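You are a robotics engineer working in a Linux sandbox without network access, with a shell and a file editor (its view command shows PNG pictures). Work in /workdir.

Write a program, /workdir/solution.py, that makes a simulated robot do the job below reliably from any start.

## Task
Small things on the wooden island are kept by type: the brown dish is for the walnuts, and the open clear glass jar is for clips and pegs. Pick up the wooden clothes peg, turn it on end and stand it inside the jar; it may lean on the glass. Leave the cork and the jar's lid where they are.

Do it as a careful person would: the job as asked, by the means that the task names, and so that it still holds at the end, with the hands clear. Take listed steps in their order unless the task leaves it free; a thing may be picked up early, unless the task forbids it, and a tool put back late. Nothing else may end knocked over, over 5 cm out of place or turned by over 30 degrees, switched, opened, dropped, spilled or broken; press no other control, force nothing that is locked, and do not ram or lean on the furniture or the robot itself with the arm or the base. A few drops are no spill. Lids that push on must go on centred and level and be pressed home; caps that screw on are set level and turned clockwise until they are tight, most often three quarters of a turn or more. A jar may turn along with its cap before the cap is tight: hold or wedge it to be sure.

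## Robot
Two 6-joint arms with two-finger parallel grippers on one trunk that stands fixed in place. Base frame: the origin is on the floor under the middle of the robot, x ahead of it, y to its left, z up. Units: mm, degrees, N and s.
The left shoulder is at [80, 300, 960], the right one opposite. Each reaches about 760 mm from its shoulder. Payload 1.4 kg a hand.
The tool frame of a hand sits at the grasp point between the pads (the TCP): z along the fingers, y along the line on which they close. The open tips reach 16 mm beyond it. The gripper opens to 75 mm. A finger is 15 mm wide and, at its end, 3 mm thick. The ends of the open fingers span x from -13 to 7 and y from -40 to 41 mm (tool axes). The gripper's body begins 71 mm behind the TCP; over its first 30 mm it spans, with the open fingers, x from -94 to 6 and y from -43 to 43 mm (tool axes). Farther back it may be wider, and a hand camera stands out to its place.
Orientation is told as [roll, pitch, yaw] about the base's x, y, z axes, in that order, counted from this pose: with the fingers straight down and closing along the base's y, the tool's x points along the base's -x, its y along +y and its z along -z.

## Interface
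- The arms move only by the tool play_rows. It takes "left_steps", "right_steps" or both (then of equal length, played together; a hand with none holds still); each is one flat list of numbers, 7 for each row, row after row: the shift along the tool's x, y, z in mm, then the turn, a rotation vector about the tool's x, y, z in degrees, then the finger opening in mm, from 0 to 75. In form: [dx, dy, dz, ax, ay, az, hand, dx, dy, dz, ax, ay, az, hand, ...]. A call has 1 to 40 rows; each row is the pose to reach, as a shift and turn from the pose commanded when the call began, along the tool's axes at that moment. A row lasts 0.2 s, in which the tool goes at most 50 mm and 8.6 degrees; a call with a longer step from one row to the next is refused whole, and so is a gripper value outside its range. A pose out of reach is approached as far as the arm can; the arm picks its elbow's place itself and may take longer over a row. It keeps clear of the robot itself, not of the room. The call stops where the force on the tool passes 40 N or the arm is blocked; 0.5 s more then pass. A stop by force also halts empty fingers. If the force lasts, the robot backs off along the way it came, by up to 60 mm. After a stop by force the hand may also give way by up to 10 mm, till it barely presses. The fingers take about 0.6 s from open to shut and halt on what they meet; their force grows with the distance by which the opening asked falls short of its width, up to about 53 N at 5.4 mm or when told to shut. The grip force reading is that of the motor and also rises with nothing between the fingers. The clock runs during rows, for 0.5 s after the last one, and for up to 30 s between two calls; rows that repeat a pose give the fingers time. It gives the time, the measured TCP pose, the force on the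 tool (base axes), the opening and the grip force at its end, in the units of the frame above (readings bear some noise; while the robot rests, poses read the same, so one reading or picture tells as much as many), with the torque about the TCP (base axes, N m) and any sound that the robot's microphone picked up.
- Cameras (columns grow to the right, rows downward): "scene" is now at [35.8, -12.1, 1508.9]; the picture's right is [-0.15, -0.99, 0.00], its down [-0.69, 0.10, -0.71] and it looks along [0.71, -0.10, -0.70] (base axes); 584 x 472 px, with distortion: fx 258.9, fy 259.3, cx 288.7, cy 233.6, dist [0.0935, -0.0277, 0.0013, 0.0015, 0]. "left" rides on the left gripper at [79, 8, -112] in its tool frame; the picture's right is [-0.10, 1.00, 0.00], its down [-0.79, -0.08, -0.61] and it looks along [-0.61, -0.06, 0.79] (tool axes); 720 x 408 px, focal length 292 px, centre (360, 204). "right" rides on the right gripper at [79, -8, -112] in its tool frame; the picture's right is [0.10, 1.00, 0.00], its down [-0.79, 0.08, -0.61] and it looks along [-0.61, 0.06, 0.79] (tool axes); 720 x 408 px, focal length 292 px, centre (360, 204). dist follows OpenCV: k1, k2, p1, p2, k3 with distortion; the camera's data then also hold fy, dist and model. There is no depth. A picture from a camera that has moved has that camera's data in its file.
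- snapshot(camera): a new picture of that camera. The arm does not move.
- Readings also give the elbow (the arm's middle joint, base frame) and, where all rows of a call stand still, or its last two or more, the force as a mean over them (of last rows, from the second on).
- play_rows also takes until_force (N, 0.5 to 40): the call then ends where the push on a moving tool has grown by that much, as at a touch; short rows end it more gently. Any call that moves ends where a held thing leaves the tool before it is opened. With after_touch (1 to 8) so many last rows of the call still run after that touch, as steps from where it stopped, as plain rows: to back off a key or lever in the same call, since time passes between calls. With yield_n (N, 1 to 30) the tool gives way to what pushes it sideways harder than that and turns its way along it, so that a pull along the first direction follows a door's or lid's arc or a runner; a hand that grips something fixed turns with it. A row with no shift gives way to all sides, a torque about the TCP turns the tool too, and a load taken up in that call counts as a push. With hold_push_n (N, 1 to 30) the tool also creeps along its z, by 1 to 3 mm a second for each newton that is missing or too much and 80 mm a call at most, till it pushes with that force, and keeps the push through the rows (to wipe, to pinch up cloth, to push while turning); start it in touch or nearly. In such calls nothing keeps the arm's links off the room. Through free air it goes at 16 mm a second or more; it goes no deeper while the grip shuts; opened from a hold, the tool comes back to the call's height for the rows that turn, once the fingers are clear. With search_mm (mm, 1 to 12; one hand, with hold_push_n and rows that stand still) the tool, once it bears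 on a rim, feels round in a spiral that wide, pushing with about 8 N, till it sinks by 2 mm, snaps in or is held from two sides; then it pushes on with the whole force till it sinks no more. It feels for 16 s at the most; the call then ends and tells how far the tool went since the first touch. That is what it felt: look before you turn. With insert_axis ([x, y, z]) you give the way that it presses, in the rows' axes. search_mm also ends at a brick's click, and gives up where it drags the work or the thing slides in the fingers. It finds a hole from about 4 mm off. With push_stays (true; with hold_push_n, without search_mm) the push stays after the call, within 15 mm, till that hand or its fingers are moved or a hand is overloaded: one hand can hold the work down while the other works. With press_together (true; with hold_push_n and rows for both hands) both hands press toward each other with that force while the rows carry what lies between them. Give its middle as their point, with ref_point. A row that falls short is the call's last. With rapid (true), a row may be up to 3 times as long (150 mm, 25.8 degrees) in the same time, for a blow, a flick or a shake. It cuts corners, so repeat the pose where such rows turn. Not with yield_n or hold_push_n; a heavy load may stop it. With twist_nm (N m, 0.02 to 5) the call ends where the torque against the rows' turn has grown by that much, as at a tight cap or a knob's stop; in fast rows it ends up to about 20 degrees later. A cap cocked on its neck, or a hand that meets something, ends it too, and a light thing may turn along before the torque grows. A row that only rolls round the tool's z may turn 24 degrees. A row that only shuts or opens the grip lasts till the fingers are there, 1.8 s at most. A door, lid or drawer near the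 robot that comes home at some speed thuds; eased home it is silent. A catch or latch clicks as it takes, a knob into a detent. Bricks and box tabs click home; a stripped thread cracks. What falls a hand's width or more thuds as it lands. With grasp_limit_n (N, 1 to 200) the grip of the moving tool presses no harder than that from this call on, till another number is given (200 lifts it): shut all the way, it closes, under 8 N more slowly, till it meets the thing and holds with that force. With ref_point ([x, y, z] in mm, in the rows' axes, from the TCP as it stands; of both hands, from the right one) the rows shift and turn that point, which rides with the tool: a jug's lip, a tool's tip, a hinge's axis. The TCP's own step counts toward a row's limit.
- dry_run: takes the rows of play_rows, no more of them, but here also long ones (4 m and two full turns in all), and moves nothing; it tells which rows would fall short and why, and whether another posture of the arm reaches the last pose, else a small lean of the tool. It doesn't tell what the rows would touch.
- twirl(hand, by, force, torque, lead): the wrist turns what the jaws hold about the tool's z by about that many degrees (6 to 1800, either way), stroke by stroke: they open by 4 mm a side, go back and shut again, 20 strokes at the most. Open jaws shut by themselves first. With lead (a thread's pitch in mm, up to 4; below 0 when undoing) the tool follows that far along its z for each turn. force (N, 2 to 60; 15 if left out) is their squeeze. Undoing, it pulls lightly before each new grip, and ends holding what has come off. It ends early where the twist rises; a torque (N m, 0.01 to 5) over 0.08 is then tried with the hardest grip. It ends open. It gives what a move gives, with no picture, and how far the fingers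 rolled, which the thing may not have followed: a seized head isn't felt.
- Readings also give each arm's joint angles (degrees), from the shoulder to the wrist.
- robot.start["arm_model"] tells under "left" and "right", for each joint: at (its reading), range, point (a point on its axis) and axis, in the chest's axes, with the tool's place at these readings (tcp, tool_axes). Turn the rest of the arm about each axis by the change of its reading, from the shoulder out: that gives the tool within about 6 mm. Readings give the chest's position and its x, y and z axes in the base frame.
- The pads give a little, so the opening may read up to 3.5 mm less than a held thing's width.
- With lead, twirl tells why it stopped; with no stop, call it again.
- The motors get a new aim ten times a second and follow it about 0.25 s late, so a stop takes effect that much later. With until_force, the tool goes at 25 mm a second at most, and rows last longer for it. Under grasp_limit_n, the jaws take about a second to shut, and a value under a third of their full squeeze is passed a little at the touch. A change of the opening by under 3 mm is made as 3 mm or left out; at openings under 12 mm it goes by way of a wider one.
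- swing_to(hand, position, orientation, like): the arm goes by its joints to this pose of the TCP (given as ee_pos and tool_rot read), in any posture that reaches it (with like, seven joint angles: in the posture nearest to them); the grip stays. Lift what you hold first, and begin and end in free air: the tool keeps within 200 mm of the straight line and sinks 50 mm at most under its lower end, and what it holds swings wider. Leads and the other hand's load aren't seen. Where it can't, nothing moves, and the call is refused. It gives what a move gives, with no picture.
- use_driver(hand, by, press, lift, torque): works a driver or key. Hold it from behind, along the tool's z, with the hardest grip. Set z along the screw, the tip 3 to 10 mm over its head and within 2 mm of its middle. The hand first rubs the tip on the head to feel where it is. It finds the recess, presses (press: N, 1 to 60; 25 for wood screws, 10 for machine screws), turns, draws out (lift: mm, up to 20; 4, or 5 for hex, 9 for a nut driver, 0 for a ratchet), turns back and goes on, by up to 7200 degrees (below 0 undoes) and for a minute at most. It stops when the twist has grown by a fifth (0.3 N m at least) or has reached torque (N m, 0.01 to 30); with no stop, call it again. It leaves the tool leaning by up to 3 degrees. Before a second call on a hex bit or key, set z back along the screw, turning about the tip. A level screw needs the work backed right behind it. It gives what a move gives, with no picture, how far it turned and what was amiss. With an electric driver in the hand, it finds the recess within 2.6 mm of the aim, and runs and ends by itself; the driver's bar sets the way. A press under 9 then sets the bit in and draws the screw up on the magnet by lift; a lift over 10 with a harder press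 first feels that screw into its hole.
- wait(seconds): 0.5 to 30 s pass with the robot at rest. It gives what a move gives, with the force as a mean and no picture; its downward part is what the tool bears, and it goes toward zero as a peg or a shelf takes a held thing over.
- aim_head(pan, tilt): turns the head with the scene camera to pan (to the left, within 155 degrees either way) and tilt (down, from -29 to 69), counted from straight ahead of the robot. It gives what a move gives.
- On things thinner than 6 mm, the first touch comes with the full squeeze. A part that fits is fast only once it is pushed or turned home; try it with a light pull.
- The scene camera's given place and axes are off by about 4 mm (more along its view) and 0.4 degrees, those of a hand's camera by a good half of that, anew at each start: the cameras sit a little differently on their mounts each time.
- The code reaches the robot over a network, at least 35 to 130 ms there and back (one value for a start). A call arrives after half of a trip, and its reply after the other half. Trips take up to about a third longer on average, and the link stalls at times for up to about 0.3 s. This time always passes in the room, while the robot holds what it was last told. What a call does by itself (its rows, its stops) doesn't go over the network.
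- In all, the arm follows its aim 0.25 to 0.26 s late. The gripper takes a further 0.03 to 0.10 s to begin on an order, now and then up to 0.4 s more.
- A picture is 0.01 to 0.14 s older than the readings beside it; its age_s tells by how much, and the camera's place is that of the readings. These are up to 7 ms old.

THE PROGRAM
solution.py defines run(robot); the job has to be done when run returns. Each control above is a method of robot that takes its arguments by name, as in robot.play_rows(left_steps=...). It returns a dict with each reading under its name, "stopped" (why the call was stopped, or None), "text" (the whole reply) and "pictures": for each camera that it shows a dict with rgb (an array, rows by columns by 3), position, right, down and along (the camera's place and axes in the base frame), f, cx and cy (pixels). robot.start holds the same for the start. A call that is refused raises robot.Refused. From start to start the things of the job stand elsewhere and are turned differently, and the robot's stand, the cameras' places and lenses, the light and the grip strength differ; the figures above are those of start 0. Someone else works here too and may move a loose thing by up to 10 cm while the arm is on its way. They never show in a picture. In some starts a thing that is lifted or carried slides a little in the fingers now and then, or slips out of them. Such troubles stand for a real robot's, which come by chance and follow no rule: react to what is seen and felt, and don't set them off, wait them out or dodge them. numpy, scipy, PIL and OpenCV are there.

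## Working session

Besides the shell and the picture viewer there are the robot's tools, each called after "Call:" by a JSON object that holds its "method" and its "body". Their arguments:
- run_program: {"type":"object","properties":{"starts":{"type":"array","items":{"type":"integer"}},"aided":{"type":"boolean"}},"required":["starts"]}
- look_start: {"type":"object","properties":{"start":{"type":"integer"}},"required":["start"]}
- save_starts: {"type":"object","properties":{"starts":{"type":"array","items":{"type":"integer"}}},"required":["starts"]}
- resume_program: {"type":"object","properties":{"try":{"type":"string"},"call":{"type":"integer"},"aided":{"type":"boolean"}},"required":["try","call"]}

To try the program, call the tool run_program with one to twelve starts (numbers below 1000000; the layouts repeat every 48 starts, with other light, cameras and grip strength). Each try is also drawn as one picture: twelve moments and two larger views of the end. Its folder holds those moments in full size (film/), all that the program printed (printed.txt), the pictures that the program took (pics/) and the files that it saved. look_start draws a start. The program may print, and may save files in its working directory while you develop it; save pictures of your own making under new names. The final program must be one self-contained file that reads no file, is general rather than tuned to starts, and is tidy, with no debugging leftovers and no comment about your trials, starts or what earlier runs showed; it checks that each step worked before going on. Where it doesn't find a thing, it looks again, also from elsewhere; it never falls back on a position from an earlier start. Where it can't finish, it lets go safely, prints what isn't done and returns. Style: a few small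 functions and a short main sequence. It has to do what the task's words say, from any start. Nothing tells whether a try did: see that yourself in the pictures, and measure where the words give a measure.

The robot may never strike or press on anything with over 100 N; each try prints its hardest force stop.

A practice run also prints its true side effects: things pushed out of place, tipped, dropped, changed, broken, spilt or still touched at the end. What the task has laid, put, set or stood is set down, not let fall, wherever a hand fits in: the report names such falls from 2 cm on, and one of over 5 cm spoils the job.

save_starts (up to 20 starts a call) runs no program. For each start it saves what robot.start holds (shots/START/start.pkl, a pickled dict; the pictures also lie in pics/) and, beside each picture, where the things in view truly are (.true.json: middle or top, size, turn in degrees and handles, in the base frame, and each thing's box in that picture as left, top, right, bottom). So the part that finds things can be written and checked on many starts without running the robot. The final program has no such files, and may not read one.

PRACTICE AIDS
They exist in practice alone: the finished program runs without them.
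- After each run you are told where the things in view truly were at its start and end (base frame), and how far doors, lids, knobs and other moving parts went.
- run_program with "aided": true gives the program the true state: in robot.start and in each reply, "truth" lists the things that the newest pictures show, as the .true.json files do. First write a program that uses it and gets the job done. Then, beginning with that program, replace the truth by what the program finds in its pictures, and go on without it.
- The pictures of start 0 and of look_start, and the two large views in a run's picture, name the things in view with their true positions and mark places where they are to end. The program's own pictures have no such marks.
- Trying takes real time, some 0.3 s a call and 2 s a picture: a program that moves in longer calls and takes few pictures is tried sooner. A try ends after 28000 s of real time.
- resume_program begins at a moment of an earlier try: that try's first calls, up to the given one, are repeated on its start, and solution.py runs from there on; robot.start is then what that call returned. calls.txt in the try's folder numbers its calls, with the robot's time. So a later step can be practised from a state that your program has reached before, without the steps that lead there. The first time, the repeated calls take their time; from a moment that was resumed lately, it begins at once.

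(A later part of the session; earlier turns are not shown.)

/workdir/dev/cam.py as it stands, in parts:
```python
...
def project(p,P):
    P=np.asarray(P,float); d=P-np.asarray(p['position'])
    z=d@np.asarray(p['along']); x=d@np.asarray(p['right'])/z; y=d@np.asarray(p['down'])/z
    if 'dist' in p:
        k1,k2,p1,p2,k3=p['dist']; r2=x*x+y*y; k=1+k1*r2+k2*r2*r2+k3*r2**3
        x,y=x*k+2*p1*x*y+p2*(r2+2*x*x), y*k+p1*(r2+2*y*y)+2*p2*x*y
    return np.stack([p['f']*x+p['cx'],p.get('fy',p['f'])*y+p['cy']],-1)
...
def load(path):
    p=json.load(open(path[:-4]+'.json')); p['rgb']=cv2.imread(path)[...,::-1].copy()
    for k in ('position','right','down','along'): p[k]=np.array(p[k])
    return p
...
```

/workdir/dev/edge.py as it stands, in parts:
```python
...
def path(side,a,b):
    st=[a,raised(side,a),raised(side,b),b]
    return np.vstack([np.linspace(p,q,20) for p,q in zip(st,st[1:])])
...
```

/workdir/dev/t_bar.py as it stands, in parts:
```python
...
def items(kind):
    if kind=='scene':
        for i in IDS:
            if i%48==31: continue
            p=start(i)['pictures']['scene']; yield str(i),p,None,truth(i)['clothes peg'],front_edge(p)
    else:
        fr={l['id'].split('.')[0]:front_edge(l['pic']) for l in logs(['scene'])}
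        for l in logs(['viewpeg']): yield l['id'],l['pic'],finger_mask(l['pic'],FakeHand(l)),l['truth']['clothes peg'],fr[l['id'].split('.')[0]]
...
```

Call:
{"method": "run_program", "body": {"starts": [42,43,44,45,46,47,180,181,182,183]}}

```text
start 42: the program ran to its end; ended at 115 s after 46 calls; force stops 0; side effects: none; picture: runs/029_start42/film.png
truly, at the start (base frame, mm): clothes peg middle [520.0, 32.0, 925.0], turned -13.0 degrees; nut jar top [558.0, -51.0, 924.0], turned 11.0 degrees; cork middle [500.0, 196.0, 939.0], turned 90.0 degrees; nut cracker lever middle [510.0, -443.0, 1062.0], turned to -31.9 degrees (shut -32.0, open 9.0); nut cracker middle [510.0, -450.0, 957.0], turned -90.0 degrees; nut jar middle [558.0, -51.0, 964.0], turned 11.0 degrees
truly, at the end (base frame, mm): clothes peg middle [565.0, -49.0, 959.0], turned -157.0 degrees; nut jar top [558.0, -51.0, 924.0], turned 10.0 degrees; nut cracker lever middle [510.0, -443.0, 1062.0], turned to -31.9 degrees (shut -32.0, open 9.0); cork middle [500.0, 196.0, 939.0], turned 90.0 degrees; nut cracker middle [510.0, -450.0, 957.0], turned -90.0 degrees; nut jar middle [558.0, -51.0, 964.0], turned 10.0 degrees
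truly, parts that move: nut cracker lever turns from -32 (shut) to 9 (open) degrees: -31.9 at the start, -31.9 to -31.9 on the way, -31.9 at the end
The peg stands in the jar.

start 43: the program ran to its end; ended at 215 s after 86 calls; force stops 0; side effects: none; picture: runs/029_start43/film.png
truly, at the start (base frame, mm): clothes peg middle [541.0, 87.0, 925.0], turned -90.0 degrees; nut jar top [463.0, 30.0, 924.0], turned -126.0 degrees; cork middle [437.0, 300.0, 939.0], turned 90.0 degrees; nut jar middle [463.0, 30.0, 964.0], turned -126.0 degrees; nut cracker lever middle [510.0, -293.0, 1062.0], turned to -31.9 degrees (shut -32.0, open 9.0); nut cracker middle [510.0, -300.0, 957.0], turned -90.0 degrees; jar lid middle [710.0, 200.0, 927.0], turned 90.0 degrees
truly, at the end (base frame, mm): clothes peg middle [470.0, 26.0, 960.0], turned 144.0 degrees; nut jar top [463.0, 30.0, 924.0], turned -126.0 degrees; nut cracker lever middle [510.0, -293.0, 1062.0], turned to -31.9 degrees (shut -32.0, open 9.0); cork middle [437.0, 300.0, 939.0], turned 90.0 degrees; nut cracker middle [510.0, -300.0, 957.0], turned -90.0 degrees; nut jar middle [463.0, 30.0, 964.0], turned -126.0 degrees; walnut middle [689.0, -352.0, 944.0], turned 113.0 degrees; walnut middle [710.0, -316.0, 944.0], turned 113.0 degrees; side plate middle [710.0, -340.0, 932.0], turned 95.0 degrees
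truly, parts that move: nut cracker lever turns from -32 (shut) to 9 (open) degrees: -31.9 at the start, -31.9 to -31.9 on the way, -31.9 at the end
Looking again, since the peg is not where it was.
The peg stands in the jar.

start 44: the program ran to its end; ended at 177 s after 75 calls; force stops 0; side effects: none; picture: runs/029_start44/film.png
truly, at the start (base frame, mm): clothes peg middle [593.0, 12.0, 925.0], turned 108.0 degrees; nut jar top [729.0, -44.0, 924.0], turned 137.0 degrees; cork middle [526.0, 250.0, 939.0], turned 90.0 degrees; nut cracker middle [610.0, -350.0, 957.0], turned -90.0 degrees; nut cracker lever middle [610.0, -343.0, 1062.0], turned to -31.9 degrees (shut -32.0, open 9.0)
truly, at the end (base frame, mm): clothes peg middle [733.0, -40.0, 960.0], turned 25.0 degrees; nut jar top [728.0, -43.0, 924.0], turned 138.0 degrees; nut cracker lever middle [610.0, -343.0, 1062.0], turned to -31.9 degrees (shut -32.0, open 9.0); cork middle [526.0, 250.0, 939.0], turned 90.0 degrees; nut cracker middle [610.0, -350.0, 957.0], turned -90.0 degrees
truly, parts that move: nut cracker lever turns from -32 (shut) to 9 (open) degrees: -31.9 at the start, -31.9 to -31.9 on the way, -31.9 at the end
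The peg stands in the jar.

start 45: the program ran to its end; ended at 512 s after 192 calls; force stops 0; side effects: none; picture: runs/029_start45/film.png
truly, at the start (base frame, mm): clothes peg middle [577.0, 94.0, 925.0], turned 17.0 degrees; nut jar top [494.0, 7.0, 924.0], turned 159.0 degrees; cork middle [410.0, 250.0, 939.0], turned 90.0 degrees; nut cracker lever middle [510.0, -343.0, 1062.0], turned to -31.9 degrees (shut -32.0, open 9.0); nut cracker middle [510.0, -350.0, 957.0], turned -90.0 degrees; nut jar middle [494.0, 7.0, 964.0], turned 159.0 degrees; jar lid middle [710.0, 150.0, 927.0], turned 90.0 degrees
truly, at the end (base frame, mm): clothes peg middle [501.0, 4.0, 960.0], turned 148.0 degrees; nut jar top [493.0, 7.0, 924.0], turned 160.0 degrees; nut cracker lever middle [510.0, -343.0, 1062.0], turned to -31.9 degrees (shut -32.0, open 9.0); cork middle [410.0, 250.0, 939.0], turned 90.0 degrees; nut cracker middle [510.0, -350.0, 957.0], turned -90.0 degrees; nut jar middle [493.0, 7.0, 964.0], turned 160.0 degrees; walnut middle [689.0, -402.0, 944.0], turned 113.0 degrees; walnut middle [710.0, -366.0, 944.0], turned 113.0 degrees
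truly, parts that move: nut cracker lever turns from -32 (shut) to 9 (open) degrees: -31.9 at the start, -31.9 to -31.9 on the way, -31.9 at the end
Looking again, since the peg has shifted in the fingers.
Looking again, since the peg is not where it was.
Looking again, since the peg has shifted in the fingers.
Looking again, since the left arm was stopped: stopped in row 5 (left hand): the held thing left the tool; the commanded pose is now the measured one.
The peg stands in the jar.

start 46: the program ran to its end; ended at 157 s after 59 calls; force stops 0; side effects: none; picture: runs/029_start46/film.png
truly, at the start (base frame, mm): clothes peg middle [433.0, 25.0, 925.0], turned -135.0 degrees; nut jar top [498.0, -78.0, 924.0], turned -16.0 degrees; cork middle [500.0, 206.0, 939.0], turned 90.0 degrees; nut cracker lever middle [510.0, -343.0, 1062.0], turned to -31.9 degrees (shut -32.0, open 9.0); nut cracker middle [510.0, -350.0, 957.0], turned -90.0 degrees; nut jar middle [498.0, -78.0, 964.0], turned -16.0 degrees; jar lid middle [710.0, 150.0, 927.0], turned 90.0 degrees
truly, at the end (base frame, mm): clothes peg middle [504.0, -84.0, 960.0], turned -46.0 degrees; nut jar top [498.0, -78.0, 924.0], turned -16.0 degrees; nut cracker lever middle [510.0, -343.0, 1062.0], turned to -31.9 degrees (shut -32.0, open 9.0); cork middle [500.0, 206.0, 939.0], turned 90.0 degrees; nut cracker middle [510.0, -350.0, 957.0], turned -90.0 degrees; nut jar middle [498.0, -78.0, 964.0], turned -16.0 degrees; walnut middle [689.0, -402.0, 944.0], turned 113.0 degrees; walnut middle [710.0, -366.0, 944.0], turned 113.0 degrees
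truly, parts that move: nut cracker lever turns from -32 (shut) to 9 (open) degrees: -31.9 at the start, -31.9 to -31.9 on the way, -31.9 at the end
Looking again, since the peg is not where it was.
The peg stands in the jar.

start 47: the program ran to its end; ended at 212 s after 80 calls; force stops 0; side effects: none; picture: runs/029_start47/film.png
truly, at the start (base frame, mm): clothes peg middle [412.0, 189.0, 925.0], turned 10.0 degrees; nut jar top [490.0, 67.0, 924.0], turned -154.0 degrees; cork middle [450.0, 374.0, 939.0], turned 90.0 degrees; nut cracker lever middle [460.0, -293.0, 1062.0], turned to -31.9 degrees (shut -32.0, open 9.0); nut cracker middle [460.0, -300.0, 957.0], turned -90.0 degrees; nut jar middle [490.0, 67.0, 964.0], turned -154.0 degrees; jar lid middle [660.0, 200.0, 927.0], turned 90.0 degrees; walnut middle [639.0, -352.0, 944.0], turned 113.0 degrees
truly, at the end (base frame, mm): clothes peg middle [496.0, 60.0, 960.0], turned 160.0 degrees; nut jar top [490.0, 67.0, 924.0], turned -154.0 degrees; nut cracker lever middle [460.0, -293.0, 1062.0], turned to -31.9 degrees (shut -32.0, open 9.0); cork middle [450.0, 374.0, 939.0], turned 90.0 degrees; nut cracker middle [460.0, -300.0, 957.0], turned -90.0 degrees; nut jar middle [490.0, 67.0, 964.0], turned -154.0 degrees; walnut middle [639.0, -352.0, 944.0], turned 113.0 degrees; walnut middle [660.0, -316.0, 944.0], turned 113.0 degrees; side plate middle [660.0, -340.0, 932.0], turned 95.0 degrees; walnut middle [681.0, -352.0, 944.0], turned 103.0 degrees; jar lid middle [660.0, 200.0, 927.0], turned 90.0 degrees
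truly, parts that move: nut cracker lever turns from -32 (shut) to 9 (open) degrees: -31.9 at the start, -31.9 to -31.9 on the way, -31.9 at the end
Looking again, since the peg is not where it was.
The peg stands in the jar.

start 180: the program ran to its end; ended at 117 s after 44 calls; force stops 0; side effects: none; picture: runs/029_start180/film.png
truly, at the start (base frame, mm): clothes peg middle [429.0, 59.0, 925.0], turned -91.0 degrees; nut jar top [541.0, -40.0, 924.0], turned -161.0 degrees; cork middle [450.0, 285.0, 939.0], turned 90.0 degrees; nut cracker lever middle [460.0, -393.0, 1062.0], turned to -31.9 degrees (shut -32.0, open 9.0); nut cracker middle [460.0, -400.0, 957.0], turned -90.0 degrees; walnut middle [639.0, -452.0, 944.0], turned 113.0 degrees; jar lid middle [660.0, 100.0, 927.0], turned 90.0 degrees; nut jar middle [541.0, -40.0, 964.0], turned -161.0 degrees; walnut middle [660.0, -416.0, 944.0], turned 113.0 degrees; side plate middle [660.0, -440.0, 932.0], turned 95.0 degrees
truly, at the end (base frame, mm): clothes peg middle [546.0, -47.0, 960.0], turned 150.0 degrees; nut jar top [541.0, -40.0, 924.0], turned -160.0 degrees; nut cracker lever middle [460.0, -393.0, 1062.0], turned to -31.9 degrees (shut -32.0, open 9.0); cork middle [450.0, 285.0, 939.0], turned 90.0 degrees; nut cracker middle [460.0, -400.0, 957.0], turned -90.0 degrees; nut jar middle [541.0, -40.0, 964.0], turned -160.0 degrees; walnut middle [639.0, -452.0, 944.0], turned 113.0 degrees; walnut middle [660.0, -416.0, 944.0], turned 113.0 degrees; side plate middle [660.0, -440.0, 932.0], turned 95.0 degrees; walnut middle [681.0, -452.0, 944.0], turned 103.0 degrees
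truly, parts that move: nut cracker lever turns from -32 (shut) to 9 (open) degrees: -31.9 at the start, -31.9 to -31.9 on the way, -31.9 at the end
The peg stands in the jar.

start 181: the program ran to its end; ended at 113 s after 45 calls; force stops 0; side effects: none; picture: runs/029_start181/film.png
truly, at the start (base frame, mm): clothes peg middle [485.0, 102.0, 925.0], turned 56.0 degrees; nut jar top [622.0, -75.0, 924.0], turned -152.0 degrees; cork middle [522.0, 300.0, 939.0], turned 90.0 degrees; nut cracker lever middle [460.0, -293.0, 1062.0], turned to -31.9 degrees (shut -32.0, open 9.0); nut cracker middle [460.0, -300.0, 957.0], turned -90.0 degrees; jar lid middle [660.0, 200.0, 927.0], turned 90.0 degrees; walnut middle [639.0, -352.0, 944.0], turned 113.0 degrees; side plate middle [660.0, -340.0, 932.0], turned 95.0 degrees; walnut middle [660.0, -316.0, 944.0], turned 113.0 degrees
truly, at the end (base frame, mm): clothes peg middle [627.0, -75.0, 960.0], turned 150.0 degrees; nut jar top [622.0, -75.0, 924.0], turned -152.0 degrees; nut cracker lever middle [460.0, -293.0, 1062.0], turned to -31.9 degrees (shut -32.0, open 9.0); nut cracker middle [460.0, -300.0, 957.0], turned -90.0 degrees; cork middle [522.0, 300.0, 939.0], turned 90.0 degrees; walnut middle [639.0, -352.0, 944.0], turned 113.0 degrees; walnut middle [660.0, -316.0, 944.0], turned 113.0 degrees; side plate middle [660.0, -340.0, 932.0], turned 95.0 degrees; walnut middle [681.0, -352.0, 944.0], turned 103.0 degrees; nut jar middle [622.0, -75.0, 964.0], turned -152.0 degrees; jar lid middle [660.0, 200.0, 927.0], turned 90.0 degrees
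truly, parts that move: nut cracker lever turns from -32 (shut) to 9 (open) degrees: -31.9 at the start, -31.9 to -31.9 on the way, -31.9 at the end
The peg stands in the jar.

start 182: the program ran to its end; ended at 191 s after 76 calls; force stops 0; side effects: none; picture: runs/029_start182/film.png
truly, at the start (base frame, mm): clothes peg middle [595.0, -65.0, 925.0], turned -9.0 degrees; nut jar top [434.0, -129.0, 924.0], turned 123.0 degrees; nut cracker lever middle [460.0, -493.0, 1062.0], turned to -31.9 degrees (shut -32.0, open 9.0); nut cracker middle [460.0, -500.0, 957.0], turned -90.0 degrees; cork middle [450.0, 37.0, 939.0], turned 90.0 degrees; nut jar middle [434.0, -129.0, 964.0], turned 123.0 degrees; walnut middle [639.0, -552.0, 944.0], turned 113.0 degrees; walnut middle [660.0, -516.0, 944.0], turned 113.0 degrees; side plate middle [660.0, -540.0, 932.0], turned 95.0 degrees
truly, at the end (base frame, mm): clothes peg middle [435.0, -120.0, 960.0], turned -130.0 degrees; nut jar top [435.0, -128.0, 924.0], turned 125.0 degrees; nut cracker lever middle [460.0, -493.0, 1062.0], turned to -31.9 degrees (shut -32.0, open 9.0); nut jar middle [435.0, -128.0, 964.0], turned 125.0 degrees; nut cracker middle [460.0, -500.0, 957.0], turned -90.0 degrees; cork middle [450.0, 37.0, 939.0], turned 90.0 degrees; walnut middle [660.0, -516.0, 944.0], turned 113.0 degrees
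truly, parts that move: nut cracker lever turns from -32 (shut) to 9 (open) degrees: -31.9 at the start, -31.9 to -31.9 on the way, -31.9 at the end
The peg stands in the jar.

start 183: the program ran to its end; ended at 111 s after 44 calls; force stops 0; side effects: none; picture: runs/029_start183/film.png
truly, at the start (base frame, mm): clothes peg middle [387.0, 126.0, 925.0], turned 54.0 degrees; nut jar top [476.0, 25.0, 924.0], turned -160.0 degrees; cork middle [450.0, 303.0, 939.0], turned 90.0 degrees; nut cracker lever middle [460.0, -243.0, 1062.0], turned to -31.9 degrees (shut -32.0, open 9.0); nut cracker middle [460.0, -250.0, 957.0], turned -90.0 degrees; nut jar middle [476.0, 25.0, 964.0], turned -160.0 degrees; jar lid middle [660.0, 250.0, 927.0], turned 90.0 degrees; walnut middle [639.0, -302.0, 944.0], turned 113.0 degrees
truly, at the end (base frame, mm): clothes peg middle [482.0, 24.0, 959.0], turned 144.0 degrees; nut jar top [476.0, 25.0, 924.0], turned -160.0 degrees; nut cracker lever middle [460.0, -243.0, 1062.0], turned to -31.9 degrees (shut -32.0, open 9.0); cork middle [450.0, 303.0, 939.0], turned 90.0 degrees; nut cracker middle [460.0, -250.0, 957.0], turned -90.0 degrees; nut jar middle [476.0, 25.0, 964.0], turned -160.0 degrees; walnut middle [639.0, -302.0, 944.0], turned 113.0 degrees; walnut middle [660.0, -266.0, 944.0], turned 113.0 degrees; jar lid middle [660.0, 250.0, 927.0], turned 90.0 degrees; side plate middle [660.0, -290.0, 932.0], turned 95.0 degrees; walnut middle [681.0, -302.0, 944.0], turned 103.0 degrees
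truly, parts that move: nut cracker lever turns from -32 (shut) to 9 (open) degrees: -31.9 at the start, -31.9 to -31.9 on the way, -31.9 at the end
The peg stands in the jar.
```

```bash
cd /workdir && cmp solution.py dev/final_v2.py && echo same && python3 - <<'EOF'
import sys,glob; sys.path[:0]=['dev']
import cam,cv2,numpy as np
J={42:(558,-51),43:(463,30),44:(728,-43),45:(493,7),46:(498,-78),47:(490,67),180:(541,-40),181:(622,-75),182:(435,-128),183:(476,25)}
ims=[]
for s,j in J.items():
    f=sorted(g for g in glob.glob(f'runs/029_start{s}/pics/*.png') if 'scene' not in g)[-1]
    p=cam.load(f); u=np.int32(cam.project(p,(*j,965)))
    im=cv2.copyMakeBorder(p['rgb'][...,::-1].copy(),120,120,120,120,cv2.BORDER_CONSTANT)[u[1]+20:u[1]+220,u[0]+30:u[0]+210]
    im=cv2.resize(cv2.rotate(im,cv2.ROTATE_180),None,fx=1.6,fy=1.6,interpolation=cv2.INTER_CUBIC); cv2.putText(im,str(s),(5,22),0,0.8,(255,0,0),2); ims.append(im)
cv2.imwrite('view/final_ends.png',np.vstack([np.hstack(ims[:5]),np.hstack(ims[5:])]))
EOF
```

```text
same
```

View /workdir/view/final_ends.png

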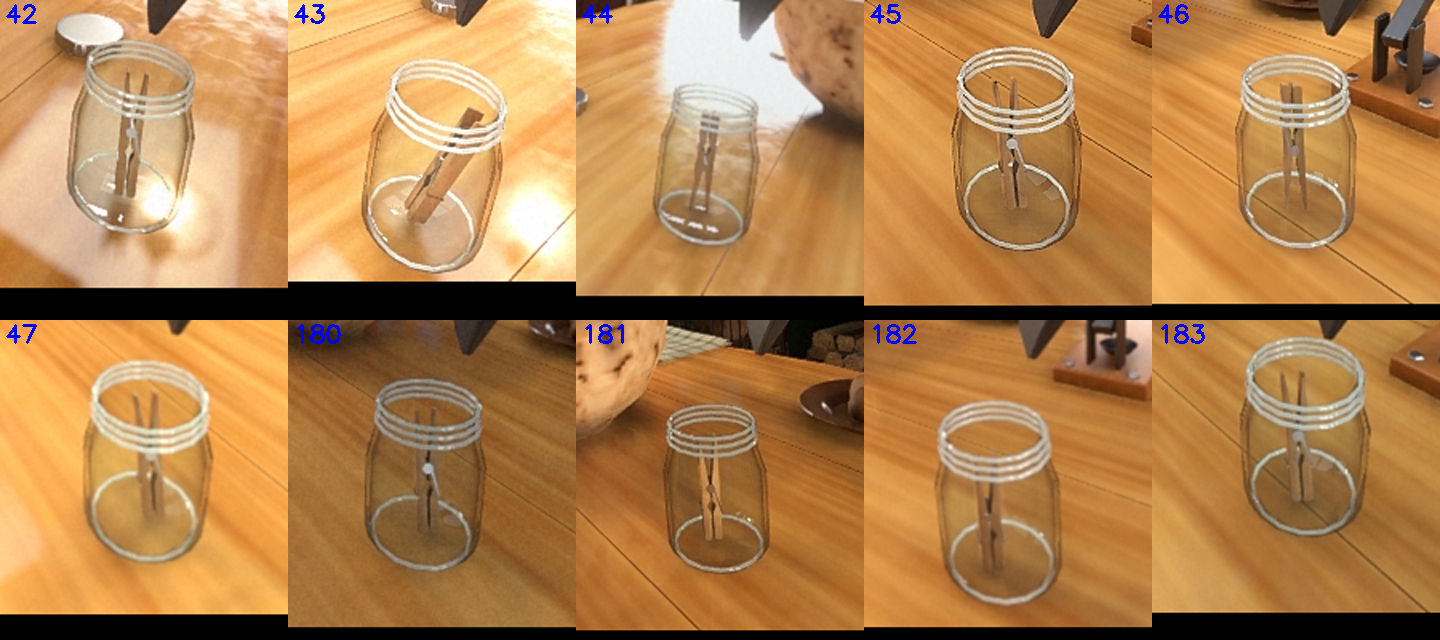

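View /workdir/runs/029_start45/film.png

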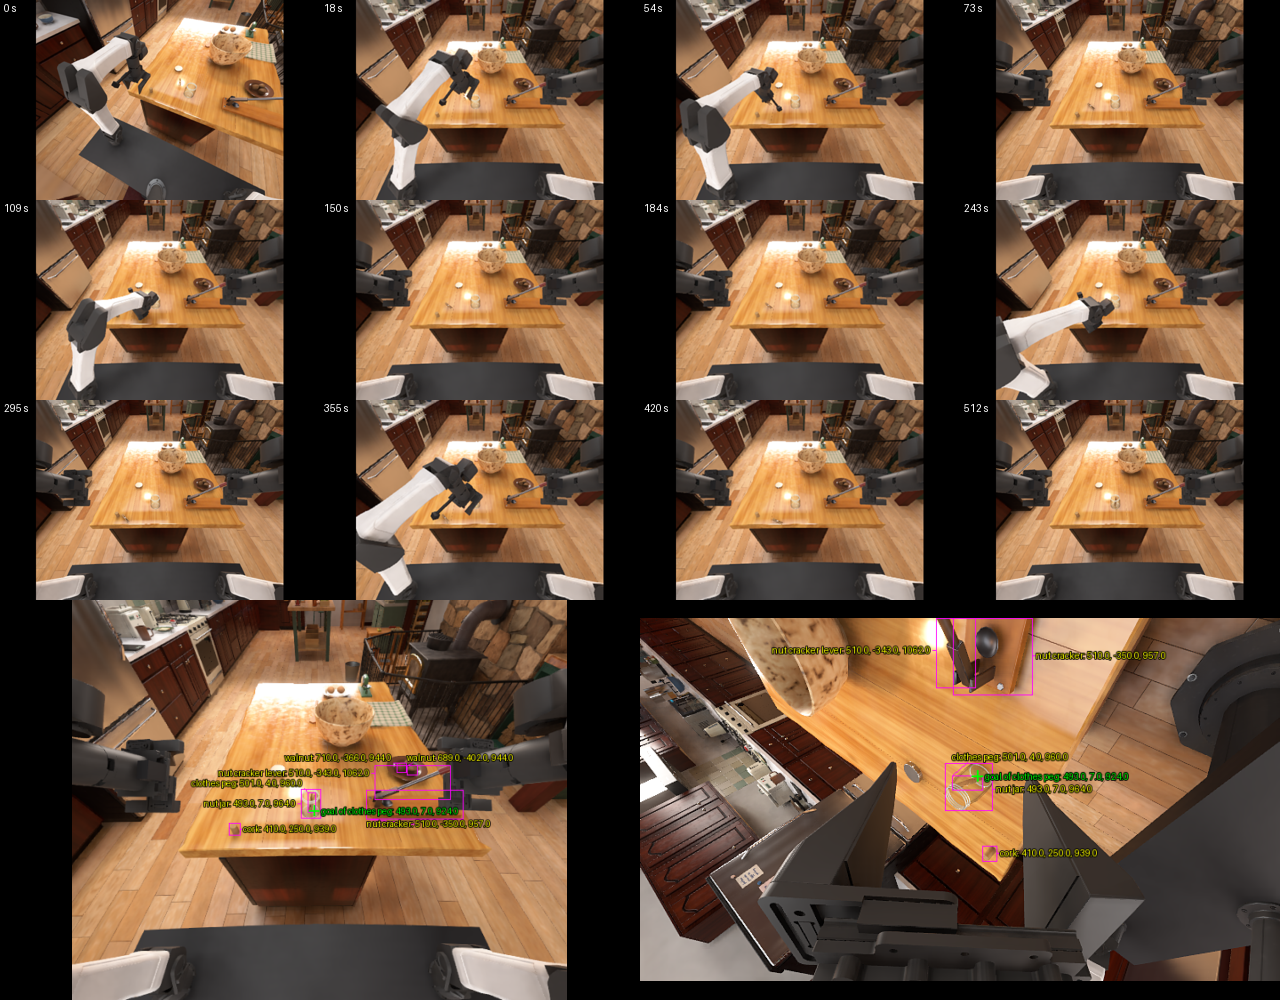

